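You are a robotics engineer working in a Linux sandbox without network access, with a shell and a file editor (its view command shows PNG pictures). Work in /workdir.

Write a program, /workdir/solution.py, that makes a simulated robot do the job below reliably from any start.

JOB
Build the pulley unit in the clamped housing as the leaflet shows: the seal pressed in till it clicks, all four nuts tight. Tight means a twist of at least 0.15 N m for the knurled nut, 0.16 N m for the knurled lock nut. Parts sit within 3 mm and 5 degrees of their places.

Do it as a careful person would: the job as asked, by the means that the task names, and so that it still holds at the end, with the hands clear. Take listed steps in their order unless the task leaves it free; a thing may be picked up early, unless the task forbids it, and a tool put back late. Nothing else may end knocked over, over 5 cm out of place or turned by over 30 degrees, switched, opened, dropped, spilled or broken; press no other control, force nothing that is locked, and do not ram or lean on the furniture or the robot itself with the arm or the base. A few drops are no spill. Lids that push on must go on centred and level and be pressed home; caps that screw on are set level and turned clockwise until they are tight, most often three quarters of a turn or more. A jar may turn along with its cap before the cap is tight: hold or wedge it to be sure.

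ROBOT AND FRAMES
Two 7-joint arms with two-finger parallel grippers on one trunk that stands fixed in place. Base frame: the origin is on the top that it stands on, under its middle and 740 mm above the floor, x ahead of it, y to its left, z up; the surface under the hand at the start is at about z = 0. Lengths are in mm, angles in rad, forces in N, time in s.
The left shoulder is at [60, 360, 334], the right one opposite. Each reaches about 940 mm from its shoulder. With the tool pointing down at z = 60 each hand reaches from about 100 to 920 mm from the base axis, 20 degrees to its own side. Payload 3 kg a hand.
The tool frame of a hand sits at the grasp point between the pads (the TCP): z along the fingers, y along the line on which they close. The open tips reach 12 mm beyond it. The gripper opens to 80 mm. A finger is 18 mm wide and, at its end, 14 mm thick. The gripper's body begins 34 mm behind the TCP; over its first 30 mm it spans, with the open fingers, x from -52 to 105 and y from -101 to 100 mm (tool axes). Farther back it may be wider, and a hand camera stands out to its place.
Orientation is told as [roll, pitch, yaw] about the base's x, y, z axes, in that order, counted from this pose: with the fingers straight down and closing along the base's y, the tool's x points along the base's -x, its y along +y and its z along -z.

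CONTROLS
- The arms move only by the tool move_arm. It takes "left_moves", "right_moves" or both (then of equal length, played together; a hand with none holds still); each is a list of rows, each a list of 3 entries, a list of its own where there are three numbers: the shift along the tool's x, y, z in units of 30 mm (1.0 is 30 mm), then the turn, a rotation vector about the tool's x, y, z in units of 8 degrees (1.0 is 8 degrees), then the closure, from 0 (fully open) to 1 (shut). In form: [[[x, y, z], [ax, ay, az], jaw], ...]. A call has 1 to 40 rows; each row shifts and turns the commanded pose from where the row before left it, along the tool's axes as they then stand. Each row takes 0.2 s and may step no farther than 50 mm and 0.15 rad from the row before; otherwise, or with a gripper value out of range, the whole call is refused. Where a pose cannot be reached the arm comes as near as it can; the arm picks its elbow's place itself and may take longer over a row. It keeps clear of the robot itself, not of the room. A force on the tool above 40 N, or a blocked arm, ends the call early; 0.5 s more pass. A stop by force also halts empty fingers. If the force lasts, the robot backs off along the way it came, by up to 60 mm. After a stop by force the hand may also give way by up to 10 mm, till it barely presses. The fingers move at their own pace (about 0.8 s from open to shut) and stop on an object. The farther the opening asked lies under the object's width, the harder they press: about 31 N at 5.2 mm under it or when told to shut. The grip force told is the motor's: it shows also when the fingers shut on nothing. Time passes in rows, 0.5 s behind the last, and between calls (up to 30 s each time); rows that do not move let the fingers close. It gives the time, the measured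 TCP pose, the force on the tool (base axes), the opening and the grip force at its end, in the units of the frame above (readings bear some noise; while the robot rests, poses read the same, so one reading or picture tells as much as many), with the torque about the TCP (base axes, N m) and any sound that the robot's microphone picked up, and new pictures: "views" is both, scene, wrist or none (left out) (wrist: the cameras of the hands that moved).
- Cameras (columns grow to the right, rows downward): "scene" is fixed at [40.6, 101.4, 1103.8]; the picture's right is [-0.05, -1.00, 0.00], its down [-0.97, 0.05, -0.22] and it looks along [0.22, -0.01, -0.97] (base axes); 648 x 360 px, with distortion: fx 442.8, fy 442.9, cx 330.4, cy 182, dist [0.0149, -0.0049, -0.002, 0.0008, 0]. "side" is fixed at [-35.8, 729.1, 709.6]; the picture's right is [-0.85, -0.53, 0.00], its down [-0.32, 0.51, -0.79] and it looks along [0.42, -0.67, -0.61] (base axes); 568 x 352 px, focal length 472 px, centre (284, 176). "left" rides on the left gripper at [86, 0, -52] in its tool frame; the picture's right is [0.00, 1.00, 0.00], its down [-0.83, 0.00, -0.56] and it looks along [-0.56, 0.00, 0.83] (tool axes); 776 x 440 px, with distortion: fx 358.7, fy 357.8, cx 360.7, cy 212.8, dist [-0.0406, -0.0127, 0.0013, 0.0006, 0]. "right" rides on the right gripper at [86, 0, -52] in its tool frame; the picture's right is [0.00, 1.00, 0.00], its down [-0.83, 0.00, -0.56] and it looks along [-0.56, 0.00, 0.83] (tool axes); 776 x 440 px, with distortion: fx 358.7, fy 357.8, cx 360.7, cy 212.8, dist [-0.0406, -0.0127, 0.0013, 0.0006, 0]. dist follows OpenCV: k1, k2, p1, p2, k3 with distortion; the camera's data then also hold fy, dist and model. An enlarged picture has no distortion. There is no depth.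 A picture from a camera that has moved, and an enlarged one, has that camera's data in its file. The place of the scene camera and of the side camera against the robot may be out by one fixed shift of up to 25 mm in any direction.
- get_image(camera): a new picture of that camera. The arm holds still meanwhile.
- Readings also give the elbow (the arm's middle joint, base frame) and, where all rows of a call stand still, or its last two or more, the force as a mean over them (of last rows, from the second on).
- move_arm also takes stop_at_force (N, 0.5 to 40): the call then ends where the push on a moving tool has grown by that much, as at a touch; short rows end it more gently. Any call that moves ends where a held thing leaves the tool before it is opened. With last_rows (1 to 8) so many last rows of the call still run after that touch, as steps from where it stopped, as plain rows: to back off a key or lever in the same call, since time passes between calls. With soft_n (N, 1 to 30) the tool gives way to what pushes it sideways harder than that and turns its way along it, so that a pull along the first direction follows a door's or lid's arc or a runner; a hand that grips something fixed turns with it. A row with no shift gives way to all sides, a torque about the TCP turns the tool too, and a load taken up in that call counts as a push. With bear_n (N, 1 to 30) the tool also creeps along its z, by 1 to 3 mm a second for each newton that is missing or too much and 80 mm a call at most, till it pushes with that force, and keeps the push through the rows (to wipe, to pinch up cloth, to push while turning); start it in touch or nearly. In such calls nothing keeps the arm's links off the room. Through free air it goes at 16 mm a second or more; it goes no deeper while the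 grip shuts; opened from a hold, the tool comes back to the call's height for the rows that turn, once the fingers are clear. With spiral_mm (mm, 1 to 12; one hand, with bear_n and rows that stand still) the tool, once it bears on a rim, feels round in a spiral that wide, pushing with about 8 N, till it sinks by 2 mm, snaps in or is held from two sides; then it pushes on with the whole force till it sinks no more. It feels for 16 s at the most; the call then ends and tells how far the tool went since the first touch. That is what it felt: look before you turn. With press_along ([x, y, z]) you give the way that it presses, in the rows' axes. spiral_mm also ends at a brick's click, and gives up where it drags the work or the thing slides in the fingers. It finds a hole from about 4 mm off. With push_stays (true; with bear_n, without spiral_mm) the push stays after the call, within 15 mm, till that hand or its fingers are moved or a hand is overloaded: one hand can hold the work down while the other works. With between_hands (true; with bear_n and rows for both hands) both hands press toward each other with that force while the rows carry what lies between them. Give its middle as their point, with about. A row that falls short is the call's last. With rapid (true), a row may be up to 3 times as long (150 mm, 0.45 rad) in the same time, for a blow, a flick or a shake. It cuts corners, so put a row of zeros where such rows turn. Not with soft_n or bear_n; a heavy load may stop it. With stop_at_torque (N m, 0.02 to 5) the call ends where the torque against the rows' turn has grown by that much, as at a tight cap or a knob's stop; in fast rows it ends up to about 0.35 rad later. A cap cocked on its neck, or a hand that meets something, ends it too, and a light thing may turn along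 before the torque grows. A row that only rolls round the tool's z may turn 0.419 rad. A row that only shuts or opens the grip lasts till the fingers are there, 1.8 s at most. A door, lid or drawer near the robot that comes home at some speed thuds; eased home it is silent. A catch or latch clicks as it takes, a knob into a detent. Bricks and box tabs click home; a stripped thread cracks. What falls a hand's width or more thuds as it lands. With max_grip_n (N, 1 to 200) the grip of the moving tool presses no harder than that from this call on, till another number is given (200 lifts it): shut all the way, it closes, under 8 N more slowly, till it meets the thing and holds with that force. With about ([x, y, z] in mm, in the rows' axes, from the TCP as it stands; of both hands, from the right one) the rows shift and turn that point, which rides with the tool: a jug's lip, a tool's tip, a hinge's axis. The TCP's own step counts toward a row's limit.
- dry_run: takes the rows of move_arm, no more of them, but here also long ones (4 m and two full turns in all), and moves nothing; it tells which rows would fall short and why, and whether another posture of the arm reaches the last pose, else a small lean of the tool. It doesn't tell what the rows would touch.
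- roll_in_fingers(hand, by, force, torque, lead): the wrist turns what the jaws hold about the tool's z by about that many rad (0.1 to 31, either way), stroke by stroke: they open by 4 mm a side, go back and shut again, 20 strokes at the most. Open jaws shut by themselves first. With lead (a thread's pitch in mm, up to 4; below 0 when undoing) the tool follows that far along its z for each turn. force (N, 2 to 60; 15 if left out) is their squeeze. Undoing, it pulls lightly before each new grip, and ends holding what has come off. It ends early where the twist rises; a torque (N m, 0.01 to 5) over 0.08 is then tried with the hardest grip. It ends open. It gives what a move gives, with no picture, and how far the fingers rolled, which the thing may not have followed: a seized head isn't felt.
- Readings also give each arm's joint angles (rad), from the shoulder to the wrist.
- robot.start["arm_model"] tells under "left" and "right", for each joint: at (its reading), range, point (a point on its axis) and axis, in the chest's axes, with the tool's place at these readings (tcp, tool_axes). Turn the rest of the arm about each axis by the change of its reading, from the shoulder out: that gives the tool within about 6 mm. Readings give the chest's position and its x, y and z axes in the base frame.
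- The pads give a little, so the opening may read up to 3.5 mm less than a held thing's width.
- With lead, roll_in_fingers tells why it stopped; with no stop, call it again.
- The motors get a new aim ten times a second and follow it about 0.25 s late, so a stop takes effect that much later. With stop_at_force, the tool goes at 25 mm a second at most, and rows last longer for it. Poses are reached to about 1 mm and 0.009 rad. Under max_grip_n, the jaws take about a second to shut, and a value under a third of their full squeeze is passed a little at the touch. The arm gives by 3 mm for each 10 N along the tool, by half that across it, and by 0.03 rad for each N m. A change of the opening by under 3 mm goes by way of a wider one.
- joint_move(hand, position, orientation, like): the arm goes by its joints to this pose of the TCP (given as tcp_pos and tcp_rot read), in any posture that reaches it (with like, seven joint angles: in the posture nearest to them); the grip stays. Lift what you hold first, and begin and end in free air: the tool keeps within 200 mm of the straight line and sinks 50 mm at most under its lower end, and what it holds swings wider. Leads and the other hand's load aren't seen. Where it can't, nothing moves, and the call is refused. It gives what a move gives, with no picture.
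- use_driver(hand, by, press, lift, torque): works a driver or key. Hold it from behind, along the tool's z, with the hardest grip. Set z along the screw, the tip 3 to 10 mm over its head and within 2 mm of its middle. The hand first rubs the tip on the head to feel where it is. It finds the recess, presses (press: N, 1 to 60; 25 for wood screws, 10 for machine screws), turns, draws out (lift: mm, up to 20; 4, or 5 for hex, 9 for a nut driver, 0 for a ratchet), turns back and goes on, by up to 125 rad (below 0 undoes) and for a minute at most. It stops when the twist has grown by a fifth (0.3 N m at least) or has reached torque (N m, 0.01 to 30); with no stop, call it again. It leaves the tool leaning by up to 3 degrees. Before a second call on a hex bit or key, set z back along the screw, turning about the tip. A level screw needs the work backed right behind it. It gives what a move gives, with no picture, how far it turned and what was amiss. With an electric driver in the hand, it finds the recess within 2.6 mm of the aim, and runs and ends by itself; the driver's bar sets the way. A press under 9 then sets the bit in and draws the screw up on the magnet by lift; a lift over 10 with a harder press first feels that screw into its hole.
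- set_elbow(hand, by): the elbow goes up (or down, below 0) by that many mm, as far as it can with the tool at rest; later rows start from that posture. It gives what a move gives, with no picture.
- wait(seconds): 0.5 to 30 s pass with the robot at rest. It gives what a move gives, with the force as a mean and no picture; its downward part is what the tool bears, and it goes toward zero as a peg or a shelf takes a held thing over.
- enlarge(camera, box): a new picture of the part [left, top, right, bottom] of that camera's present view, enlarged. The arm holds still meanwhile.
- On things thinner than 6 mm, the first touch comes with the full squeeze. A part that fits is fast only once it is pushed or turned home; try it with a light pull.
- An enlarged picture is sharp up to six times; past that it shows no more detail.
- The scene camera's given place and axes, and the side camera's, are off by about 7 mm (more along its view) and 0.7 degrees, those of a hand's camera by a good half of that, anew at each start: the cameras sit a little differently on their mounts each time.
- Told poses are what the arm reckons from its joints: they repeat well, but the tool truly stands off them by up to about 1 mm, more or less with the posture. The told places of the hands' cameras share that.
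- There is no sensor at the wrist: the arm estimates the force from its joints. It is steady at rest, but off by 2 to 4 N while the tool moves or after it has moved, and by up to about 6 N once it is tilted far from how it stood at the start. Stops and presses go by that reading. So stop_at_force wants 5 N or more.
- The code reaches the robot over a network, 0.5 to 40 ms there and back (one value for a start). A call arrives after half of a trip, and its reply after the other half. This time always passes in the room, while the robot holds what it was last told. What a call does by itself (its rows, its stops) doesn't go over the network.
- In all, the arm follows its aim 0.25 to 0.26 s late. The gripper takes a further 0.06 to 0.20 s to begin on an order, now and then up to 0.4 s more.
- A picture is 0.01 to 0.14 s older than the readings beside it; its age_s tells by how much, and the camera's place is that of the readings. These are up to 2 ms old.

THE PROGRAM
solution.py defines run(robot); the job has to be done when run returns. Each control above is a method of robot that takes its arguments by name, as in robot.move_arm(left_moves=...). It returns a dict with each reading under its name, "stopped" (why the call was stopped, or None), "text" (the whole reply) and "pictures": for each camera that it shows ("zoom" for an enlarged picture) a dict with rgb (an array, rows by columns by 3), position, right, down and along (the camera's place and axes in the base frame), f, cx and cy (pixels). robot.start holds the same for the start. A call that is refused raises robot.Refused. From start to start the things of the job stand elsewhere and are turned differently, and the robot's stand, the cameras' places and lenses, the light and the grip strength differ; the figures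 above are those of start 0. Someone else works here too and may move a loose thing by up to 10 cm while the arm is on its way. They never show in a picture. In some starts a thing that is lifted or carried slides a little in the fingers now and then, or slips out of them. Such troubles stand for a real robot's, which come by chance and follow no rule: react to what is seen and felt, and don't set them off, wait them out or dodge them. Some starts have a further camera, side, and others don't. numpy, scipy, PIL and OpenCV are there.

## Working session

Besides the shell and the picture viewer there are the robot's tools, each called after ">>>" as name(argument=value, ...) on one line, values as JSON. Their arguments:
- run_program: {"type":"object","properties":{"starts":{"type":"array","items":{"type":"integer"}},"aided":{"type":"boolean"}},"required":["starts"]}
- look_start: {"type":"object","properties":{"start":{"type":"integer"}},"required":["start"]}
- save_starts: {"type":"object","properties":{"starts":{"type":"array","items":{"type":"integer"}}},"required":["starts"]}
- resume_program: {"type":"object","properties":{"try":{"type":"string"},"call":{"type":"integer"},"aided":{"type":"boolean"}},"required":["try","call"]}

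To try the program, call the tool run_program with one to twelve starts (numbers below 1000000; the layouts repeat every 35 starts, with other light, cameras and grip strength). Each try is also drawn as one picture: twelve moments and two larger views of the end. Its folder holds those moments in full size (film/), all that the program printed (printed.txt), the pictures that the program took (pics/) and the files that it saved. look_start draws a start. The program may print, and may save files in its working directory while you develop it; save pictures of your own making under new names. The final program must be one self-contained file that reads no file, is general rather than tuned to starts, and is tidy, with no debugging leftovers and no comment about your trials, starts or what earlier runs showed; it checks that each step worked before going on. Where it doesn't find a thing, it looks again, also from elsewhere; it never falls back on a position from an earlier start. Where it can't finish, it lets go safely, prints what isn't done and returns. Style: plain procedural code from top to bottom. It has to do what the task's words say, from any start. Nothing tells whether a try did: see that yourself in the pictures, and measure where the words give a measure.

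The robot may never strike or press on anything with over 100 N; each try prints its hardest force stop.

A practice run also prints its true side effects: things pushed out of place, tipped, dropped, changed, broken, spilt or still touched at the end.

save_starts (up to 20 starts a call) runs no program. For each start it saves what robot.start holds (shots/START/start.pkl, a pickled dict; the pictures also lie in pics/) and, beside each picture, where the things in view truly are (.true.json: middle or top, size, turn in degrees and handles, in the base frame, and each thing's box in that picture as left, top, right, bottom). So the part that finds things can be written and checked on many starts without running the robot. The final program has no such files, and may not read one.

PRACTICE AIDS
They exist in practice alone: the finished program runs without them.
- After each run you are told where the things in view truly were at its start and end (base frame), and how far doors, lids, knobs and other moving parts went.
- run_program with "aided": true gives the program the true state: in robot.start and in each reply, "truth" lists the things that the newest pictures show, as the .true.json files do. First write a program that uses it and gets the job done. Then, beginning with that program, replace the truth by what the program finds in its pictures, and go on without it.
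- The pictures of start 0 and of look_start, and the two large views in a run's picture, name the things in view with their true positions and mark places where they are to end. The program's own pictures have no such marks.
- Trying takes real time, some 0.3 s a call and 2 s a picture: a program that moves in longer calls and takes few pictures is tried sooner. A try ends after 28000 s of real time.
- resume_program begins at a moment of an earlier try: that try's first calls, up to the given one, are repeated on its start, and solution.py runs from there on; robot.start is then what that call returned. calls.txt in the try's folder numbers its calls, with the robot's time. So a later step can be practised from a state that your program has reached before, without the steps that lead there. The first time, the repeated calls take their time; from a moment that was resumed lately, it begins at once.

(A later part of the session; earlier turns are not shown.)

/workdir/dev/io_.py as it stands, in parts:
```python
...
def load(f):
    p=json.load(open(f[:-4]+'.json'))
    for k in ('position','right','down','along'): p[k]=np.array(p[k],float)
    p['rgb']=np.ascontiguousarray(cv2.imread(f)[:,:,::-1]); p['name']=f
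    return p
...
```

```bash
cd /workdir; cat dev/src/20_motion.py
```

```text
# ---------------------------------------------------------------- moving

def act(control, **arguments):
    reply = getattr(rig['robot'], control)(**arguments)
    rig['read'].update(reply)
    return reply


def pose(hand):
    """The TCP's measured place and axes."""
    read = rig['read']
    return np.array(read[hand + '_tcp_pos']), Rotation.from_euler('xyz', read[hand + '_tcp_rot']).as_matrix() @ DOWN


def bearing_from(hand, at):
    """The direction from a hand's shoulder to a place."""
    return np.arctan2(at[1] - SHOULDER[hand][1], at[0] - SHOULDER[hand][0])


def stance(hand):
    """The hand's measured stance, its yaw counted as far round as the wrist is wound."""
    at, (_, pitch, yaw) = pose(hand)[0], rig['read'][hand + '_tcp_rot']
    return np.r_[at, nearest(yaw, bearing_from(hand, at) - rig['read'][hand + '_joint angles'][6]), pitch]


def tool_axes(s):
    return turn(s[..., 3], s[..., 4]) @ DOWN


def lifted(s, by):
    return s + [0, 0, by, 0, 0]


def backed(s, by):
    return s - np.r_[by * tool_axes(s)[:, 2], 0, 0]


def between(stances, pace, twist):
    """Small steps along straight lines through the stances."""
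    steps = []
    for a, b in zip(stances, stances[1:]):
        n = np.ceil(max(np.linalg.norm(b[:3] - a[:3]) / pace, np.linalg.norm(b[3:] - a[3:]) / twist, 1))
        steps += list(np.linspace(a, b, int(n) + 1)[1:])
    return np.array(steps)


def row(hand, roll=0., width=None):
    """A row that stays in place, but may roll the hand clockwise or set its opening."""
    if width is not None:
        rig['width'][hand] = min(width, 80)
    return [[0, 0, 0], [0, 0, float(roll / np.radians(8))], float(1 - rig['width'][hand] / 80)]


def rows_through(hand, goals, pace, twist):
    (at, R), rows = pose(hand), []
    for s in between([stance(hand), *goals], pace, twist):
        Q = tool_axes(s)
        rows.append([(R.T @ (s[:3] - at) / 30).tolist(),
                     (Rotation.from_matrix(R.T @ Q).as_rotvec() / np.radians(8)).tolist(), row(hand)[2]])
        at, R = s[:3], Q
    return rows


def play(hand, rows, **options):
    for i in range(0, len(rows), 40):
        reply = act('move_arm', **{hand + '_moves': rows[i:i + 40]}, **options)
        if reply['stopped']:
            break
    return reply


def move(hand, *goals, pace=40, twist=.13, rest=1, **options):
    return play(hand, rows_through(hand, goals, pace, twist) + [row(hand)] * rest, **options)


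def set_jaws(hand, width):
    """Opens or shuts the fingers; gives the opening that they reach."""
    return play(hand, [row(hand, width=width), row(hand)])[hand + '_width']


def reachable(hand, goals):
    rows = rows_through(hand, goals, 150, .8)
    return len(rows) <= 40 and 'short' not in rig['robot'].dry_run(**{hand + '_moves': rows})['text']


# ---------------------------------------------------------------- keeping clear

def gap(points, skip=None):
    """The distance from points to the nearest known thing on the table."""
    blocks = [[*part['at'][:2], 0, 0, part['radius'], part['height']] for part in world['parts'] if part is not skip]
    x, y, _ = world['housing']
    blocks += [[x, y, 70, 95, 0, 25], [x, y, 12, 97, 0, 49], [x, y, 0, 0, 60, 110], [x, y, 0, 0, 29, 139],
               [x, y, 0, 0, 16, SHAFT_TOP]]
    blocks = np.array(blocks)
    aside = np.linalg.norm(np.maximum(abs(points[..., None, :2] - blocks[:, :2]) - blocks[:, 2:4], 0), axis=-1)
    aside, above = aside - blocks[:, 4], points[..., None, 2] - blocks[:, 5]
    low = np.where((aside > 0) & (above > 0), np.hypot(aside, above), np.maximum(aside, above)).min(-1)
    return np.minimum(low, leaflet_gap(points))


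def leaflet_gap(points):
    at, yaw = world['leaflet']
    across, along, z = np.moveaxis(abs((points - at) @ turn(yaw)), -1, 0)
    return np.max([along - 210, .94 * across + .342 * (z - 265), z - 265], 0)


def arm_shape(hand, stances):
    """The wrist joint's place and whether the arm is at ease: neither folded up, stretched, nor leaning back."""
    along = tool_axes(stances)[..., 2]
    flange = stances[..., :3] - 207 * along - SHOULDER[hand]
    outward = flange * FLAT
    wrist = flange - 88 * unit(outward - along * (outward * along).sum(-1, keepdims=True))
    span = np.linalg.norm(wrist, axis=-1)
    rise = np.arcsin(wrist[..., 2] / span) + np.arccos(np.clip((span ** 2 - 47600) / (653 * span), -1, 1))
    return wrist + SHOULDER[hand], (span > 208) & (span < 700) & (327 * np.cos(rise) > -110)


def clearance(hand, stances, width, skip=None):
    """The least room that the hand, its wrist and its load have, for each stance."""
    balls = [[x, side * (width / 2 + y), z, r] for side in (-1, 1)
             for x, y, z, r in ((-4, 7, 6, 7), (4, 7, 6, 7), (0, 8, -8, 10), (0, 16, -25, 14))]
    balls += [[0, y, z, r] for y in (-75, -38, 0, 38, 75) for z, r in ((-56, 27), (-85, 34))]
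    balls += [[-38, 0, -57, 23], [88, 0, -56, 27], [52, 0, -80, 16], [0, 0, -135, 52], [0, 0, -195, 56],
              [0, 0, -250, 56]]
    if rig['load'][hand]:
        kind = rig['load'][hand]
        balls += [[x, y, SIZE[kind][2], 5] for x, y in circle(FOOTPRINT[kind], 0)[::6, :2]]
        balls += [[0, 0, SIZE[kind][2], 5]]
    balls = np.array(balls, float)
    centres = stances[:, None, :3] + balls[:, :3] @ np.swapaxes(tool_axes(stances), 1, 2)
    return np.minimum((gap(centres, skip) - balls[:, 3]).min(1), gap(arm_shape(hand, stances)[0]) - 70)


def raised(hand, s, height):
    """The stance brought up to a height, and out from the shoulder as far as the arm needs."""
    s = np.r_[s[:2], max(s[2], height), s[3:]]
    outward = np.r_[unit(s[:2] - SHOULDER[hand][:2]), 0, 0, 0]
    return next((s + by * outward for by in range(0, 260, 10) if arm_shape(hand, s + by * outward)[1]), s)


def route(hand, goal):
    """The lowest clear way to a stance: up, round the shoulder, and down."""
    here, ways = stance(hand), []
    for height in (0, 150, 210, 260, 320):
        a, b = raised(hand, here, height), raised(hand, goal, height)
        arc, hub = np.linspace(a, b, int(np.linalg.norm(b[:2] - a[:2]) / 120) + 2), SHOULDER[hand][:2]
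        radii = np.linspace(np.linalg.norm(a[:2] - hub), np.linalg.norm(b[:2] - hub), len(arc))
        arc[:, :2] = hub + unit(arc[:, :2] - hub) * radii[:, None]
        way = [raised(hand, s, 0) for s in arc] + [goal]
        room = clearance(hand, between([here, *way], 12, .12), max(rig['width'][hand], 60))
        ways.append((min(room.min() - min(room[0], room[-1], 18) + 3, 0), -height, way))
    return max(ways, key=lambda option: option[:2])[2]


def travel(hand, goal):
    """Takes the hand through free air to a stance; tells whether it is there."""
    reply = move(hand, *route(hand, goal), rest=2)
    return not reply['stopped'] and np.linalg.norm(pose(hand)[0] - goal[:3]) < 15


def make_way_for(hand):
    """Parks the other hand."""
    other = HANDS[hand == 'left']
    y = SIDE[other] * np.clip(450 + SIDE[other] * world['housing'][1], 380, 520)
    park = np.array([470, y, 330, -1.57 * SIDE[other], 0])
    if np.linalg.norm(pose(other)[0] - park[:3]) > 20:
        travel(other, park)
```

```bash
cd /workdir; cat dev/src/30_vision.py dev/src/40_survey.py; cat dev/dbg.py dev/mk.sh dev/last.sh dev/truth.py dev/mont.py
```

```text
# ---------------------------------------------------------------- seeing

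def camera_axes(raw):
    return np.array([raw['right'], raw['down'], raw['along']], float).T


def project(pic, points, fix=None):
    """Pixel places of points; fix is the shift (mm) and turn (0.01 rad) of the camera on its mount."""
    fix = rig['fix'][pic['hand']] if fix is None else fix
    q = ((points - pic['at']) @ pic['axes'] - fix[:3]) @ Rotation.from_rotvec(fix[3:] / 100).as_matrix().T
    return q[..., :2] / np.maximum(q[..., 2:], 1) * pic['f'] + pic['centre'] - .5


def picture(hand, raw, rgb):
    return {'hand': hand, 'at': np.array(raw['position'], float), 'axes': camera_axes(raw), 'f': raw['f'],
            'centre': np.array([raw['cx'], raw['cy']]), 'rgb': rgb,
            'soft': cv2.GaussianBlur(np.sqrt(rgb.astype(np.float32) + 4) * 16, (0, 0), .8)}


def shoot(hand, points, margin=8):
    """A picture from the hand's camera, enlarged on some points."""
    mount, (at, R) = rig['mount'][hand], pose(hand)
    uv = project({**mount, 'at': at + R @ mount['at'], 'axes': R @ mount['axes']}, points)
    size, low, high = mount['size'], uv.min(0) - margin, uv.max(0) + margin
    half = size / 2 * np.clip(((high - low) / size).max(), 1 / 6, 1)
    middle = np.clip((low + high) / 2, half, size - half)
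    box = [int(v) for v in np.r_[middle - half, middle + half].round()]
    raw = act('enlarge', camera=hand, box=box)['pictures']['zoom']
    return picture(hand, raw, raw['rgb'])


def shoot_all(hand):
    """The hand camera's whole view at twice the size, put together from its quarters."""
    w, h = (int(v) for v in rig['mount'][hand]['size'] // 2)
    raws = [act('enlarge', camera=hand, box=[x, y, x + w, y + h])['pictures']['zoom'] for y in (0, h) for x in (0, w)]
    return picture(hand, raws[0], np.vstack([np.hstack([raw['rgb'] for raw in raws[i:i + 2]]) for i in (0, 2)]))


def sample(pic, points, layer):
    """A picture's values at a grid of points, and which of them it shows."""
    uv = project(pic, points).astype(np.float32)
    shown = ((uv > 2) & (uv < np.array(pic[layer].shape[1::-1]) - 3)).all(-1)
    return cv2.remap(pic[layer], uv[..., 0], uv[..., 1], cv2.INTER_LINEAR, borderMode=cv2.BORDER_REPLICATE), shown


def edge_field(pic, centre, n, step):
    """The edges of a level plane, seen from above, as complex numbers of twice their direction."""
    axis = np.arange(-n, n + 1) * step
    image, shown = sample(pic, centre + np.stack(np.broadcast_arrays(axis[:, None], axis, 0), -1), 'soft')
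    image = cv2.GaussianBlur(image, (0, 0), .8)
    edges = ((cv2.Sobel(image, cv2.CV_32F, 0, 1) + 1j * cv2.Sobel(image, cv2.CV_32F, 1, 0)) ** 2).sum(2) / 64
    return shown * edges / (abs(edges) + 4)


def match(pics, model, centre, reach, step, yaws=(0,)):
    """How well an upright model's edges are seen, for each yaw and each place of a grid round centre."""
    n, k = int(reach / step), int(np.linalg.norm(model[:, :2], axis=1).max() / step) + 2
    scores = np.zeros((len(yaws), 2 * n + 1, 2 * n + 1), np.float32)
    for z in np.unique(model[:, 2]):
        field = sum(edge_field(pic, centre + z * UP, n + k, step) for pic in pics)
        for score, yaw in zip(scores, yaws):
            edges, kernel = placed(model[model[:, 2] == z], 0, turn(yaw)), np.zeros((2 * k + 1, 2 * k + 1), complex)
            np.add.at(kernel, tuple((edges[:, :2] / step + k).round().astype(int).T),
                      -(edges[:, 3] + 1j * edges[:, 4]) ** 2 / len(model))
            for half in (np.real, np.imag):
                score += cv2.matchTemplate(half(field).astype(np.float32), half(kernel).astype(np.float32),
                                           cv2.TM_CCORR)
    return scores


def search(pics, model, centre, reach, step, yaws=(0,)):
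    """The best match: its score, place and yaw."""
    scores = match(pics, model, centre, reach, step, yaws)
    turned, i, j = np.unravel_index(scores.argmax(), scores.shape)
    return float(scores.max()), centre + (np.array([i, j, 0]) - int(reach / step) * FLAT) * step, yaws[turned]


def edge_offsets(pic, uv, normals, reach):
    """How far along its normal each point finds an edge, and with what weight."""
    along, steps = normals[:, ::-1] * [-1, 1], np.arange(-reach - 1, reach + 1.01, .5)
    profile = 0
    for aside in (-2, 0, 2):
        q = (uv[:, None] + normals[:, None] * steps[:, None] + aside * along[:, None]).astype(np.float32)
        profile += cv2.remap(pic['soft'], q[..., 0], q[..., 1], cv2.INTER_LINEAR, borderMode=cv2.BORDER_REPLICATE) / 3
    slope, steps = np.linalg.norm(profile[:, 2:] - profile[:, :-2], axis=2), steps[2:-2]
    before, peak, after = slope[:, :-2], slope[:, 1:-1], slope[:, 2:]
    worth = (peak >= after) * (peak > before) * np.minimum(peak, 15) * np.exp(-.5 * (steps / (.6 * reach)) ** 2)
    best = np.arange(len(uv)), worth.argmax(1)
    before, peak, after = before[best], peak[best], after[best]
    offsets = steps[best[1]] + .25 * (before - after) / np.minimum(before - 2 * peak + after, -1e-6)
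    shown = ((uv > 3) & (uv < np.array(pic['soft'].shape[1::-1]) - 4)).all(1)
    return np.clip(offsets, -reach, reach), (worth[best] > 0) * (peak > 3) * shown * np.minimum(peak / 10, 1)


def fit(pics, shape, start, spread, reaches=(6, 4, 3, 2, 2)):
    """Refines the numbers x until the model shape(x) lies on the pictures' edges; gives x and the share that does."""
    start, spread = np.array(start, float), np.array(spread, float)
    x = start.copy()

    def pixels(x, ahead=0.):
        model, fix = shape(x)
        return np.stack([project(pic, model[:, :3] + ahead * model[:, 3:], fix) for pic in pics])

    for reach in reaches:
        uv = pixels(x)
        normals = unit(pixels(x, .1) - uv + 1e-9)[..., ::-1] * [1, -1]
        offsets, weights = np.hstack([edge_offsets(pic, *edge, reach) for pic, *edge in zip(pics, uv, normals)])
        slopes = np.stack([((pixels(x + 1e-3 * e) - uv) * normals).sum(-1).ravel() * 1e3 for e in np.eye(len(x))], 1)
        change = np.zeros(len(x))
        for _ in range(8):
            w = weights / (1 + ((slopes @ change - offsets) / (reach / 4)) ** 2) ** 2
            change = np.linalg.solve(slopes.T @ (slopes * w[:, None]) + np.diag(spread ** -2),
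                                     slopes.T @ (w * offsets) - (x - start) / spread ** 2)
        x += change
    return x, float(np.mean((weights > 0) & (abs(slopes @ change - offsets) < 1.2)))


# ---------------------------------------------------------------- finding things

def wake(robot):
    rig.update(robot=robot, read=dict(robot.start), width={}, mount={}, fix={}, load={}, axis={})
    world.update(parts=[])
    for hand in HANDS:
        raw = robot.start['pictures'].get(hand) or act('get_image', camera=hand)['pictures'][hand]
        at, R = pose(hand)
        rig['mount'][hand] = {'hand': hand, 'at': R.T @ (raw['position'] - at), 'axes': R.T @ camera_axes(raw),
                              'f': raw['f'], 'centre': np.array([raw['cx'], raw['cy']]),
                              'size': np.array(raw['rgb'].shape[1::-1])}
        rig['width'][hand], rig['fix'][hand], rig['load'][hand] = 80, np.zeros(6), None


def overview(shift=0):
    """Pictures of the whole table from high above."""
    pics = []
    for hand in HANDS:
        move(hand, raised(hand, stance(hand), 340), np.array([540, 330 * SIDE[hand], 400, 0, .45]))
    for hand in HANDS:
        for x, y, pitch in ((350, 280, .6), (540, 300, .45)):
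            move(hand, np.array([x + abs(shift) / 3, (y + shift) * SIDE[hand], 400, 0, pitch]), rest=2)
            pics.append(shoot_all(hand))
    return pics


def find_fixtures(pics):
    """Finds the housing and the leaflet; tells whether both are seen."""
    housing, world['housing'], _ = search(pics, HOUSING, np.array([330., 0, 0]), 300, 2.5)
    leaflet, *world['leaflet'] = search(pics, LEAFLET, np.array([620., 0, 0]), 300, 4, np.radians(range(-20, 21)))
    print('fixtures', housing, world['housing'], leaflet, world['leaflet'])
    return housing > .5 and leaflet > .5


def calibrate(hand):
    """Looks at the housing from all round, and so learns how the camera sits and where this arm finds the axis."""
    make_way_for(hand)
    axis, pics = world['housing'], []
    ahead = bearing_from(hand, axis)
    for yaw, pitch, out, z in ((0, .6, 60, 260), (-1.2, 0, 0, 185), (.4, 0, 0, 185), (1.9, 0, 0, 185), (3.2, 0, 0, 185)):
        travel(hand, np.r_[axis + turn(ahead) @ [out, 0, z], ahead - SIDE[hand] * yaw, pitch])
        pics.append(shoot(hand, HOUSING[:, :3] + axis))
    axis = np.mean([search([pic], HOUSING, axis, 20, 1)[1] for pic in pics], 0)
    x, share = fit(pics, lambda x: (placed(HOUSING, x[6:9], turn(x[9] / 100)), x[:6]), np.r_[np.zeros(6), axis, 0],
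                   [3, 3, 3, .5, .5, .5, 3, 3, .5, 1], (24, 20, 16, 12, 8, 6, 4, 3, 2, 2))
    rig['fix'][hand], rig['axis'][hand], world['housing'] = x[:6], x[6:9], x[6:9] * FLAT
    print('cal', hand, x.round(2).tolist(), share)
    return share > .4



import pickle
_act=act
def act(control,**k):
    r=_act(control,**k)
    if control not in('enlarge','get_image'):
        h=k.get('hand') or ('left' if 'left_moves' in k else 'right');d=rig['read']
        extra=[l for l in r.get('text','').split('\n') if not l.startswith(('left_','right_','chest','t:','stops so'))]
        print(f"    {d['t']:.0f} {control[:4]} {h[0]} {stance(h).round(2).tolist()} F{d[h+'_ft_force']} w{d[h+'_width']}/{d[h+'_grasp_force']} el{d[h+'_elbow'][:2]}",*extra)
    return r
def draw(pic,E,name,fix=None,k=1):
    im=cv2.resize(pic['rgb'][:,:,::-1],None,fx=k,fy=k,interpolation=cv2.INTER_CUBIC)
    for u,v in project(pic,E[:,:3],fix):
        if abs(u)+abs(v)<1e4: cv2.circle(im,(int(((u+.5)*k-.5)*16),int(((v+.5)*k-.5)*16)),14,(0,255,0),-1,cv2.LINE_AA,4)
    if name: cv2.imwrite(name,im)
    return im
def slim(pics): return [{k:(cv2.imencode('.png',v)[1] if k=='rgb' else v) for k,v in p.items() if k!='soft'} for p in pics]
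#!/bin/bash
cat /workdir/dev/src/*.py /workdir/dev/dbg.py - > /workdir/solution.py
#!/bin/bash
D=$(ls -d /workdir/runs/* | tail -1); echo $D; cat $D/printed.txt
import json,glob,numpy as np
KIND={'shaft':'shaft','ball bearing':'bearing','brass spacer':'spacer','blue cover':'cover','black sleeve':'sleeve','belt pulley':'pulley','knurled nut':'nut','shaft seal':'seal','knurled lock nut':'lock','leaflet':'leaflet','shaft holder':'holder'}
def truth(s):
    out={}
    for f in glob.glob(f'/workdir/shots/{s%35}/pics/*.true.json'):
        for t in json.load(open(f))['things']:
            out[(t['name'],tuple(t['centre']))]=t
    return [dict(kind=KIND.get(t['name'],t['name']),c=np.array(t['centre']),yaw=t['yaw'],tilt=t.get('tilt'),size=t['size']) for t in out.values()]
import sys,cv2,numpy as np,os
# mont.py out cols width files...
out,cols,w=sys.argv[1],int(sys.argv[2]),int(sys.argv[3])
ims=[]
for f in sys.argv[4:]:
    im=cv2.imread(f); h=int(w*440/776)
    s=min(w/im.shape[1],h/im.shape[0])
    im=cv2.resize(im,None,fx=s,fy=s,interpolation=cv2.INTER_CUBIC if s>1 else cv2.INTER_AREA)
    c=np.zeros((h,w,3),np.uint8); c[:min(h,im.shape[0]),:min(w,im.shape[1])]=im[:h,:w]
    cv2.putText(c,os.path.basename(f)[:-4],(4,16),0,.55,(0,255,255),1)
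    ims.append(c)
while len(ims)%cols: ims.append(ims[0]*0)
cv2.imwrite(out,np.vstack([np.hstack(ims[i:i+cols]) for i in range(0,len(ims),cols)]))
```

```bash
cd /workdir; cat runs/019_start35/printed.txt | cut -c1-260; tail -30 solution.py; python3 -c "
import pickle
s=pickle.load(open('shots/0/start.pkl','rb'))
for h in ('left','right'):
    print(h,s['arm_model'][h])
"
```

```text
    2 move l [539.7, 329.6, 400.0, -0.0, 0.45] F[-0.2, -0.3, -0.8] w79.9/0.0 el[158.0, 357.0] left joints allow a turn about the tool's z of: [3.665, -1.92]
    5 move r [539.8, -329.7, 400.2, 0.0, 0.44] F[-1.9, 1.7, 1.4] w79.9/0.1 el[158.1, -352.9] right joints allow a turn about the tool's z of: [1.92, -3.665]
    7 move l [350.5, 280.6, 400.0, 0.0, 0.6] F[-1.6, 0.5, -0.5] w79.9/0.0 el[7.8, 340.9] left joints allow a turn about the tool's z of: [4.014, -3.316]
    9 move l [539.5, 299.6, 400.3, 0.0, 0.45] F[-2.1, -0.9, 1.1] w79.9/0.2 el[161.1, 352.0] left joints allow a turn about the tool's z of: [3.665, -1.92]
    11 move r [350.4, -279.7, 400.3, -0.0, 0.6] F[-1.5, 1.4, 3.5] w79.9/0.0 el[14.1, -374.0] right joints allow a turn about the tool's z of: [3.316, -5.236]
    13 move r [539.4, -300.1, 400.3, 0.0, 0.45] F[-1.5, 1.1, 1.8] w79.9/0.1 el[160.1, -349.1] right joints allow a turn about the tool's z of: [1.92, -3.665]
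fixtures 0.9326916337013245 [315.   82.5   0. ] 1.3455227613449097 [array([648., 144.,   0.]), np.float64(0.08726646259971647)]
    18 move r [471.0, -380.2, 330.0, 1.57, 0.01] F[-0.2, 1.9, 0.9] w79.9/0.1 el[8.1, -405.0] right joints allow a turn about the tool's z of: [3.84, -2.793]
    22 move l [355.5, 39.6, 259.0, -0.83, 0.61] F[-2.1, -0.7, -0.2] w79.9/0.1 el[157.8, 284.0] left joints allow a turn about the tool's z of: [3.665, -1.92]
    25 move l [314.7, 82.5, 184.6, 0.38, 0.0] F[-0.5, -0.5, 1.5] w79.9/0.0 el[16.0, 317.0] left joints allow a turn about the tool's z of: [4.887, -1.571]
    29 move l [314.5, 81.7, 184.4, -1.23, 0.0] F[0.0, -0.6, 0.9] w79.9/0.0 el[37.0, 334.9] left joints allow a turn about the tool's z of: [3.316, -3.142]
    33 move l [315.1, 82.6, 184.8, 3.56, 0.0] F[-0.5, 0.4, 0.3] w79.9/0.0 el[51.9, 349.1] left joints allow a turn about the tool's z of: [1.745, -4.712]
    39 move l [314.7, 82.3, 184.7, 0.88, 0.0] F[0.3, -1.5, 1.3] w79.9/0.1 el[323.1, 550.1] left hand out of reach, approached as far as the arm can: row 23 (row 23: joint 2, 7 at its end (1 is at the shoulder); short by 1.0 mm and 0.122 rad) left joints allow 
    39 move l [313.5, 82.1, 185.2, 0.88, -0.0] F[0.2, -1.0, -0.2] w79.9/0.1 el[324.0, 550.0] left hand out of reach, approached as far as the arm can: row 1 (row 1: joint 2, 7 at its end (1 is at the shoulder); short by 1.0 mm and 0.122 rad) left joints allow 
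cal left [0.04, 3.3, -9.17, -0.2, 0.54, 0.14, 314.46, 74.48, 0.38, 0.03] 0.8029900332225913
    41 move l [313.6, 82.3, 186.1, 0.87, 0.0] F[-1.2, -1.2, 1.1] w79.9/0.0 el[324.0, 550.1] left hand out of reach, approached as far as the arm can: row 2 (row 2: joint 2, 7 at its end (1 is at the shoulder); short by 25.0 mm and 0.122 rad) left joints allow 
    45 move r [435.4, -24.1, 288.5, 1.25, 0.38] F[0.2, 1.2, 0.7] w79.9/0.0 el[178.8, -310.9] right hand out of reach, approached as far as the arm can: row 12 (row 12: the arm would meet the other arm; short by 22.0 mm and 0.035 rad) right joints allow a turn 
    46 move r [434.6, -23.9, 287.3, 1.24, 0.38] F[-0.1, 0.9, 1.2] w79.9/0.1 el[180.0, -311.2] right hand out of reach, approached as far as the arm can: row 2 (row 2: the arm would meet the other arm; short by 15.0 mm and 0.122 rad) right joints allow a turn a
    47 move r [435.4, -24.4, 287.6, 1.24, 0.37] F[-0.3, 0.6, 1.2] w79.9/0.1 el[179.0, -311.2] right hand out of reach, approached as far as the arm can: row 2 (row 2: the arm would meet the other arm; short by 31.0 mm and 0.07 rad) right joints allow a turn ab
    48 move r [435.5, -24.4, 287.6, 1.24, 0.37] F[-0.3, 0.5, 1.2] w79.9/0.1 el[179.0, -311.2] right hand out of reach, approached as far as the arm can: row 2 (row 2: the arm would meet the other arm; short by 13.0 mm and 0.122 rad) right joints allow a turn a
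    49 move r [435.5, -24.4, 287.6, 1.24, 0.37] F[-0.3, 0.5, 1.1] w79.9/0.2 el[179.0, -311.2] right hand out of reach, approached as far as the arm can: row 2 (row 2: the arm would meet the other arm; short by 8.0 mm and 0.122 rad) right joints allow a turn ab
cal right [0.42, -0.28, 5.22, -0.58, -0.4, -0.21, 316.23, 76.46, 0.13, -0.02] 0.7
        pics.append(shoot(hand, HOUSING[:, :3] + axis))
    axis = np.mean([search([pic], HOUSING, axis, 20, 1)[1] for pic in pics], 0)
    x, share = fit(pics, lambda x: (placed(HOUSING, x[6:9], turn(x[9] / 100)), x[:6]), np.r_[np.zeros(6), axis, 0],
                   [3, 3, 3, .5, .5, .5, 3, 3, .5, 1], (24, 20, 16, 12, 8, 6, 4, 3, 2, 2))
    rig['fix'][hand], rig['axis'][hand], world['housing'] = x[:6], x[6:9], x[6:9] * FLAT
    print('cal', hand, x.round(2).tolist(), share)
    return share > .4



import pickle
_act=act
def act(control,**k):
    r=_act(control,**k)
    if control not in('enlarge','get_image'):
        h=k.get('hand') or ('left' if 'left_moves' in k else 'right');d=rig['read']
        extra=[l for l in r.get('text','').split('\n') if not l.startswith(('left_','right_','chest','t:','stops so'))]
        print(f"    {d['t']:.0f} {control[:4]} {h[0]} {stance(h).round(2).tolist()} F{d[h+'_ft_force']} w{d[h+'_width']}/{d[h+'_grasp_force']} el{d[h+'_elbow'][:2]}",*extra)
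    return r
def draw(pic,E,name,fix=None,k=1):
    im=cv2.resize(pic['rgb'][:,:,::-1],None,fx=k,fy=k,interpolation=cv2.INTER_CUBIC)
    for u,v in project(pic,E[:,:3],fix):
        if abs(u)+abs(v)<1e4: cv2.circle(im,(int(((u+.5)*k-.5)*16),int(((v+.5)*k-.5)*16)),14,(0,255,0),-1,cv2.LINE_AA,4)
    if name: cv2.imwrite(name,im)
    return im
def slim(pics): return [{k:(cv2.imencode('.png',v)[1] if k=='rgb' else v) for k,v in p.items() if k!='soft'} for p in pics]
def run(robot):
    wake(robot);pics=overview();find_fixtures(pics);first=dict(world)
    for h in HANDS: calibrate(h)
    pickle.dump(dict(pics=slim(pics),fix=rig['fix'],axis=rig['axis'],world=world,mount=rig['mount']),open('survey.pkl','wb'))
left {'at': [-0.26494, -0.46216, -0.01379, 2.51153, -0.00698, 1.09205, -0.27471], 'range': [[-2.86234, 2.86234], [-1.72788, 1.72788], [-2.86234, 2.86234], [0.10472, 3.03687], [-2.86234, 2.86234], [-0.57596, 3.12414], [-3.64774, 2.07694]], 'point': [[60.0, 360.0, 0.0], [60.0, 360.0, 0.0], [-76.0, 323.1, 282.9], [-5.0, 343.5, 319.7], [359.5, 446.7, 216.1], [359.5, 446.7, 216.1], [444.2, 470.5, 109.1]], 'axis': [[0.0, 0.0, -1.0], [-0.2619, 0.9651, 0.0], [0.4304, 0.1168, -0.8951], [-0.2738, 0.9618, -0.0062], [-0.8545, -0.2403, 0.4605], [-0.2707, 0.9627, 0.0], [-0.0001, -0.0001, 1.0]], 'slides': [False, False, False, False, False, False, False], 'tcp': [444.2, 470.5, 9.1], 'tool_axes': [[-1.0, 0.0005, -0.0001], [0.0005, 1.0, 0.0001], [0.0001, 0.0001, -1.0]]}
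right {'at': [0.4777, 0.10734, 0.08674, 1.88408, -0.01047, 1.1493, 0.56863], 'range': [[-2.86234, 2.86234], [-1.72788, 1.72788], [-2.86234, 2.86234], [0.10472, 3.03687], [-2.86234, 2.86234], [-0.57596, 3.12414], [-3.64774, 2.07694]], 'point': [[60.0, -360.0, 0.0], [60.0, -360.0, 0.0], [90.1, -344.4, 314.2], [159.4, -300.5, 305.4], [483.7, -94.5, 224.1], [483.7, -94.5, 224.1], [558.0, -47.1, 117.2]], 'axis': [[0.0, 0.0, 1.0], [-0.4597, 0.8881, 0.0], [0.0952, 0.0493, 0.9942], [-0.5345, 0.8451, 0.0093], [0.7696, 0.4913, -0.4079], [-0.5382, 0.8428, -0.0003], [0.0012, 0.0004, -1.0]], 'slides': [False, False, False, False, False, False, False], 'tcp': [558.1, -47.0, 17.2], 'tool_axes': [[-1.0, 0.0003, -0.0012], [0.0003, 1.0, 0.0004], [0.0012, 0.0004, -1.0]]}
```

```bash
cd /workdir; cat dev/core.py
```

```text
import numpy as np, cv2, pickle, time
from scipy.spatial.transform import Rotation
HANDS=('left','right')
DOWN=np.diag([-1.,1,-1])
UP=np.array([0,0,1.])
rig={}
def unit(v): return v/np.linalg.norm(v)
def turn_z(a): return Rotation.from_euler('z',a).as_matrix()
def upright(yaw,pitch=0.): return Rotation.from_euler('xyz',[0,pitch,yaw]).as_matrix()@DOWN
def pose(h):
    r=rig['read']; return np.array(r[h+'_tcp_pos']),Rotation.from_euler('xyz',r[h+'_tcp_rot']).as_matrix()@DOWN
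def axes(p): return np.array([p['right'],p['down'],p['along']],float).T
def init(robot):
    rig.update(robot=robot,read=dict(robot.start),aim={},jaw={},mount={},fix={},house={})
    for h in HANDS:
        rig['aim'][h]=pose(h); rig['jaw'][h]=max(0,1-robot.start[h+'_width']/80) if robot.start[h+'_grasp_force']<2 else 1.
        rig['fix'][h]=np.zeros(6)
        pic=robot.start['pictures'].get(h) or robot.get_image(camera=h)['pictures'][h]
        p,R=pose(h); rig['mount'][h]=(R.T@(pic['position']-p),R.T@axes(pic))
def act(name,**k):
    r=getattr(rig['robot'],name)(**k); rig['read'].update(r); return r
def say(tag,h,r=None):
    d=rig['read'];p,R=pose(h);a,A=rig['aim'][h]
    extra=[l for l in (r or {}).get('text','').split('\n') if not l.startswith(('left_','right_','chest','t:','left joints','right joints','stops so'))]
    print(f"{d['t']:.0f} {tag} {h[0]} p{p} rot{d[h+'_tcp_rot']} e{(p-a).round(1)} F{d[h+'_ft_force']} T{d[h+'_ft_torque']} w{d[h+'_width']}/{d[h+'_grasp_force']}",*extra)
def rows_to(start,goals,jaw,step=40,turn=.14):
    rows=[];p,R=start
    for q,Q in goals:
        rv=Rotation.from_matrix(R.T@Q).as_rotvec()
        lim=turn if np.hypot(*rv[:2])>1e-3 or np.linalg.norm(q-p)>1e-3 else turn*2.8
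        n=max(1,int(np.ceil(max(np.linalg.norm(q-p)/step,np.linalg.norm(rv)/lim))))
        for i in range(n):
            rows.append([(R.T@(q-p)/n/30).tolist(),(rv/n/np.radians(8)).tolist(),jaw])
            R=R@Rotation.from_rotvec(rv/n).as_matrix()
        p,R=q,Q
    return rows
def move(h,p=None,R=None,width=None,step=40,turn=.14,rest=0,tag='mv',sync=True,**k):
    a,A=rig['aim'][h]; goal=(a if p is None else np.array(p,float),A if R is None else R)
    if sync and (p is not None): a,A=pose(h)
    if width is not None: rig['jaw'][h]=float(1-width/80)
    rows=rows_to((a,A),[goal],rig['jaw'][h],step,turn)+[[[0,0,0],[0,0,0],rig['jaw'][h]]]*rest
    for i in range(0,len(rows),40):
        r=act('move_arm',**{h+'_moves':rows[i:i+40]},**k)
        if r['stopped']: break
    rig['aim'][h]=goal
    say(tag,h,r)
    if r['stopped'] or 'short' in r['text'] or 'bear_n' in k or 'soft_n' in k: rig['aim'][h]=(pose(h)[0],goal[1] if not r['stopped'] else pose(h)[1])
    return r
def camera(h):
    p,R=pose(h);c,C=rig['mount'][h]
    return dict(at=p+R@c,axes=R@C,f=358.7,cx=360.7,cy=212.8,hand=h)
def project(pic,X,fix=None):
    fix=rig['fix'].get(pic['hand'],np.zeros(6)) if fix is None else fix
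    q=((X-pic['at'])@pic['axes']-fix[:3])@Rotation.from_rotvec(fix[3:]/100).as_matrix().T
    return q[...,:2]/np.maximum(q[...,2:],1)*pic['f']+[pic['cx']-.5,pic['cy']-.5]
def prepare(raw,h):
    img=cv2.GaussianBlur(np.sqrt(raw['rgb'].astype(np.float32)+4)*16,(0,0),.8)
    return dict(at=np.array(raw['position'],float),axes=axes(raw),f=raw['f'],cx=raw['cx'],cy=raw['cy'],hand=h,rgb=raw['rgb'],img=img)
def shoot(h,X=None,margin=10):
    box=[0,0,776,440]
    if X is not None:
        uv=project(camera(h),np.reshape(X,(-1,3)));lo,hi=uv.min(0)-margin,uv.max(0)+margin
        size=np.array([776,440.]);half=size/2*np.clip(((hi-lo)/size).max(),1/6,1)
        mid=np.clip((lo+hi)/2,half,size-half);box=[int(v) for v in np.r_[mid-half,mid+half].round()]
    return prepare(act('enlarge',camera=h,box=box)['pictures']['zoom'],h)
def circle(r,z,x=0,y=0,n=None):
    n=n or int(np.clip(r*4,12,90));a=np.arange(n)*2*np.pi/n
    return np.c_[x+r*np.cos(a),y+r*np.sin(a),np.full(n,z),-np.sin(a),np.cos(a),0*a]
def outline(corners,n):
    c=np.array(corners,float);t=(np.arange(n)[:,None]+.5)/n
    return np.vstack([np.c_[a+t*(b-a),np.tile(unit(b-a),(n,1))] for a,b in zip(c,np.roll(c,-1,0))])
def placed(m,p,R): return np.c_[m[:,:3]@R.T+p,m[:,3:]@R.T]
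STUDS=np.array([[50*np.cos(a),50*np.sin(a),0] for a in np.radians([0,120,240])])
HOUSING=np.vstack([circle(36,88),circle(28,88),circle(58,34.8),outline([[70,95,22],[-70,95,22],[-70,-95,22],[70,-95,22]],20)]
  +[circle(r,z,x,y) for x,y,_ in STUDS for r,z in((2,109),(7,88))]+[circle(6,24.2,x,y) for x in(-55,55) for y in(-80,80)]
  +[outline([[7.6*np.cos(a),y+7.6*np.sin(a),47.7] for a in np.radians(range(0,360,60))],3) for y in(-68,68)])
def rings(z,*rs): return np.vstack([circle(r,z) for r in rs])
MODEL=dict(bearing=rings(15,25,22.8,16.8,13.8),spacer=rings(16,16,13.8),nut=rings(12,9.2,4.1),seal=rings(10,20.3,17.1),sleeve=rings(36,15.1,13.6),
 pulley=rings(20,28.2,13.75),lock=rings(14,15.2,9.2),holder=rings(16,35.3,13.9),
 cover=np.vstack([rings(24,26,22.5),circle(36,12),circle(16.7,14.5)]+[circle(r,12,x,y) for x,y,_ in STUDS for r in(10.4,4.6)]),
 shaft=np.vstack([circle(6.5,146),circle(12.5,122.5),circle(16,24)]))
def edge_offsets(pic,uv,n,reach):
    im=pic['img'];s=np.arange(-reach-1,reach+1.01,.5);t=np.c_[-n[:,1],n[:,0]];pr=0
    for k in(-2,0,2):
        q=(uv[:,None]+n[:,None]*s[None,:,None]+k*t[:,None]).astype(np.float32)
        pr=pr+cv2.remap(im,q[...,0],q[...,1],cv2.INTER_LINEAR,borderMode=cv2.BORDER_REPLICATE)/3
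    g=np.linalg.norm(pr[:,2:]-pr[:,:-2],axis=2);s=s[1:-1]
    pk=(g[:,1:-1]>=g[:,2:])&(g[:,1:-1]>g[:,:-2])
    sc=np.where(pk,np.minimum(g[:,1:-1],15)*np.exp(-.5*(s[1:-1]/(reach*.6))**2),0)
    i=sc.argmax(1)+1;j=np.arange(len(uv));a,b,c=g[j,i-1],g[j,i],g[j,i+1]
    off=s[i]+.25*(a-c)/np.minimum(a-2*b+c,-1e-6)
    ok=(sc.max(1)>0)&(b>3)&(uv>3).all(1)&(uv<np.array(im.shape[1::-1])-4).all(1)
    return np.clip(off,-reach,reach),ok*np.minimum(b/10,1)
def fit(pics,model,x0,sig,reaches=(8,6,4,3,2,2)):
    x=np.array(x0,float);sig=np.array(sig,float)
    for reach in reaches:
        obs=[]
        for i,p in enumerate(pics):
            E,c=model(x,i);uv=project(p,E[:,:3],c);t=project(p,E[:,:3]+.1*E[:,3:],c)-uv;t/=np.linalg.norm(t,axis=1)[:,None]+1e-12
            n=np.c_[t[:,1],-t[:,0]];off,w=edge_offsets(p,uv,n,reach);obs.append((uv+n*off[:,None],n,w))
        def res(x):
            out=[]
            for i,p in enumerate(pics):
                E,c=model(x,i);out.append(((project(p,E[:,:3],c)-obs[i][0])*obs[i][1]).sum(1))
            return np.concatenate(out)
        W=np.concatenate([o[2] for o in obs]);r=res(x)
        J=np.stack([(res(x+1e-3*e)-r)/1e-3 for e in np.eye(len(x))],1);d=np.zeros(len(x))
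        for it in range(8):
            w=W/(1+((r+J@d)/(reach/4))**2)**2
            d=np.linalg.solve(J.T@(J*w[:,None])+np.diag(1/sig**2),-J.T@(w*r)-(x-x0)/sig**2)
        x+=d
    return x,float(np.mean((W>0)&(abs(res(x))<1)))
def top_view(pic,z,centre,n,step,key='img'):
    ax=(np.arange(2*n+1)-n)*step
    X=np.stack(np.broadcast_arrays(centre[0]+ax[:,None],centre[1]+ax[None],z),-1)
    uv=project(pic,X).astype(np.float32)
    return cv2.remap(pic[key],uv[...,0],uv[...,1],cv2.INTER_LINEAR,borderMode=cv2.BORDER_REPLICATE),(uv>2).all(2)&(uv<np.array(pic['img'].shape[1::-1])-3).all(2)
def edge_field(pic,z,centre,n,step):
    im,ok=top_view(pic,z,centre,n,step);im=cv2.GaussianBlur(im,(0,0),.8)
    t=((cv2.Sobel(im,cv2.CV_32F,0,1)+1j*cv2.Sobel(im,cv2.CV_32F,1,0))**2).sum(2)/64
    t=ok*t/(abs(t)+4)
    return t.real.astype(np.float32),t.imag.astype(np.float32)
def search(pic,m,centre,reach,step,yaws=(0,)):
    k=int(np.linalg.norm(m[:,:2],axis=1).max()/step)+2;n=int(reach/step);best=(-1,)
    F={z:edge_field(pic,z+centre[2],centre,n+k,step) for z in np.unique(m[:,2])}
    for yaw in yaws:
        e=placed(m,0,turn_z(yaw));score=0
        for z,f in F.items():
            s=e[m[:,2]==z];K=np.zeros((2*k+1,2*k+1),complex)
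            np.add.at(K,tuple((s[:,:2]/step+k).round().astype(int).T),-(s[:,3]+1j*s[:,4])**2/len(m))
            score=score+cv2.matchTemplate(f[0],K.real.astype(np.float32),cv2.TM_CCORR)+cv2.matchTemplate(f[1],K.imag.astype(np.float32),cv2.TM_CCORR)
        i=np.unravel_index(score.argmax(),score.shape)
        if score[i]>best[0]: best=(float(score[i]),np.r_[(np.array(i)-n)*step,0]+centre,yaw)
    return best
def draw(pic,E,name,c=None,k=2):
    im=cv2.resize(pic['rgb'][:,:,::-1],None,fx=k,fy=k,interpolation=cv2.INTER_CUBIC)
    for u,v in project(pic,E[:,:3],c):
        if abs(u)+abs(v)<1e4: cv2.circle(im,(int(((u+.5)*k-.5)*16),int(((v+.5)*k-.5)*16)),20,(0,255,0),-1,cv2.LINE_AA,4)
    if name: cv2.imwrite(name,im)
    return im
def calibrate(h,H):
    pics=[];s=-1 if h=='left' else 1
    for yaw,pitch,z in[(0,.6,230),(90,0,190),(180,0,190),(170,.6,230),(0,0,190)]:
        R=upright(s*np.radians(yaw),pitch);move(h,H+[0,0,z]+(R@[-1,0,0])*[45,45,0]*(pitch>0),R,rest=2,tag='cal')
        pics.append(shoot(h,placed(HOUSING,H,np.eye(3))[:,:3]))
        if len(pics)==1: sc,H,_=search(pics[0],HOUSING,H,50,1.);print('house',sc,H)
    x,q=fit(pics,lambda x,i:(placed(HOUSING,x[6:9],turn_z(x[9]/100)),x[:6]),np.r_[np.zeros(6),H,0],[3,3,3,.5,.5,.5,3,3,.5,1],(20,16,12,8,6,4,3,2,2))
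    print('cal',h,x.round(2).tolist(),q);rig['fix'][h]=x[:6];rig['house'][h]=x[6:9]
def locate(h,kind,at,reach=15,zsig=.3,name=None):
    m=MODEL[kind];at=np.array(at,float);top=m[m[:,2]>m[:,2].max()-25]
    pic=shoot(h,np.vstack([top[:,:3]+at+d for d in reach*np.array([[1,1,0],[1,-1,0],[-1,1,0],[-1,-1,0]])*.7]),3)
    sc,p,yaw=search(pic,m,at,reach,.4,np.radians(np.arange(-60,60,2)) if kind=='cover' else(0,))
    x,q=fit([pic],lambda x,i:(placed(m,x[:3],turn_z(x[3]/100)),None),np.r_[p,yaw*100],[1,1,zsig,2 if kind=='cover' else .001],(6,4,3,2,2))
    print('locate',kind,round(sc,2),x.round(2),round(q,2))
    if name: draw(pic,placed(m,x[:3],turn_z(x[3]/100)),name)
    return x[:3],x[3]/100
def in_hand(h,kind,guess,name=None,yaws=(0,)):
    """pose of the held part: origin in the base frame and its axes"""
    m=MODEL[kind];p,R=pose(h);at=p+guess
    pic=shoot(h,m[:,:3]+at,25)
    sc,c,yaw=max((search(pic,m,at+dz*UP,4,.25,yaws) for dz in np.arange(-3,3.1,1)),key=lambda t:t[0])
    top=m[:,2].max()
    def md(x,i):
        Q=Rotation.from_rotvec([x[3]/100,x[4]/100,0]).as_matrix()@turn_z(x[5]/100);return placed(m,x[:3]-Q[:,2]*top,Q),None
    x,q=fit([pic],md,np.r_[c+top*UP,0,0,yaw*100],[1,1,1,3,3,2 if kind=='cover' else .001],(10,8,6,4,3,2,2))
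    print('in hand',kind,round(sc,2),'top',(x[:3]-p).round(2),x[3:].round(2),round(q,2))
    if name: draw(pic,md(x,0)[0],name)
    return x[:3]-top*UP-p,x[5]/100
def tip(h,name=None):
    H=rig['house'][h];m=np.vstack([circle(6.5,158),circle(12.5,134.5)])
    pic=shoot(h,m[:,:3]+H,20);sc,c,_=search(pic,m,H,4,.2)
    x,q=fit([pic],lambda x,i:(placed(m,x,np.eye(3)),None),c,[1,1,.3],(6,4,3,2,2))
    print('tip',sc,(x-H).round(2),q)
    if name: draw(pic,placed(m,x,np.eye(3)),name)
    return x
HEIGHT=dict(bearing=15,spacer=16,nut=12,seal=10,sleeve=36,pulley=20,lock=14,cover=24)
WIDE=dict(bearing=52,spacer=33,nut=20,seal=42,sleeve=31,pulley=58,lock=32,cover=52)
def pick(h,kind,c,yaw,zg,tag):
    p,R=pose(h)
    move(h,[p[0],p[1],max(p[2],230)]);move(h,c+[0,0,230],upright(yaw),width=80);move(h,c+[0,0,100],rest=2)
    c,a=locate(h,kind,c,name=tag+'_loc.png')
    if kind=='cover': print('cover yaw',a)
    move(h,c*[1,1,0]+[0,0,zg+25],width=min(80,WIDE[kind]+20),rest=1)
    move(h,c*[1,1,0]+[0,0,zg],rest=1)
    move(h,width=0,tag='grip')
    move(h,c*[1,1,0]+[0,0,230],rest=2)
    return in_hand(h,kind,np.array([0,0,-zg]),tag+'_hand.png',a+np.radians([-2,0,2]) if kind=='cover' else(0,))
def state8(robot):
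    init(robot)
    rig['fix']['left']=np.array([1.35,.22,-6.97,.24,-.36,-.15]);rig['house']['left']=np.array([314.56,-76.79,.38])
    rig['fix']['right']=np.array([1.43,1.72,-.59,.13,-.45,.73]);rig['house']['right']=np.array([314.31,-77.49,.01])
    T=dict(bearing=[[536,224],[325,94]],spacer=[[444,246]],cover=[[218,-214]],sleeve=[[321,-357]],pulley=[[143,90]],nut=[[496,-468],[429,-252],[322,-266]],seal=[[410,-366]],lock=[[402,-460]])
    return {k:[np.r_[a,0.] for a in v] for k,v in T.items()}
```

```bash
cd /workdir; sed -i "s/nearest(yaw, bearing_from(hand, at) - rig\['read'\]\[hand + '_joint angles'\]\[6\])/nearest(yaw, bearing_from(hand, at) + SIDE[hand] * rig['read'][hand + '_joint angles'][6])/" dev/src/20_motion.py; grep -n "joint angles" dev/src/20_motion.py
python3 -c "
import pickle,cv2,numpy as np
d=pickle.load(open('runs/019_start35/survey.pkl','rb'))
ims=[cv2.imdecode(p['rgb'],1)[:,:,::-1] for p in d['pics']]
print(ims[0].shape)
cv2.imwrite('tmp/s.png',cv2.resize(np.vstack([np.hstack(ims[:2]),np.hstack(ims[2:])]),None,fx=.6,fy=.6,interpolation=cv2.INTER_AREA))
"; ls runs/019_start35 runs/019_start35/pics | head -60
```

```text
23:    return np.r_[at, nearest(yaw, bearing_from(hand, at) + SIDE[hand] * rig['read'][hand + '_joint angles'][6]), pitch]
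(886, 1552, 3)
runs/019_start35:
calls.txt
film
film.png
pics
printed.txt
solution.py
survey.pkl

runs/019_start35/pics:
000_left.json
000_left.png
000_right.json
000_right.png
000_scene.json
000_scene.png
000_side.json
000_side.png
005_zoom.json
005_zoom.png
006_zoom.json
006_zoom.png
007_zoom.json
007_zoom.png
008_zoom.json
008_zoom.png
010_zoom.json
010_zoom.png
011_zoom.json
011_zoom.png
012_zoom.json
012_zoom.png
013_zoom.json
013_zoom.png
015_zoom.json
015_zoom.png
016_zoom.json
016_zoom.png
017_zoom.json
017_zoom.png
018_zoom.json
018_zoom.png
021_zoom.json
021_zoom.png
022_zoom.json
022_zoom.png
023_zoom.json
023_zoom.png
024_zoom.json
024_zoom.png
028_zoom.json
028_zoom.png
031_zoom.json
031_zoom.png
033_zoom.json
033_zoom.png
036_zoom.json
036_zoom.png
040_zoom.json
040_zoom.png
```

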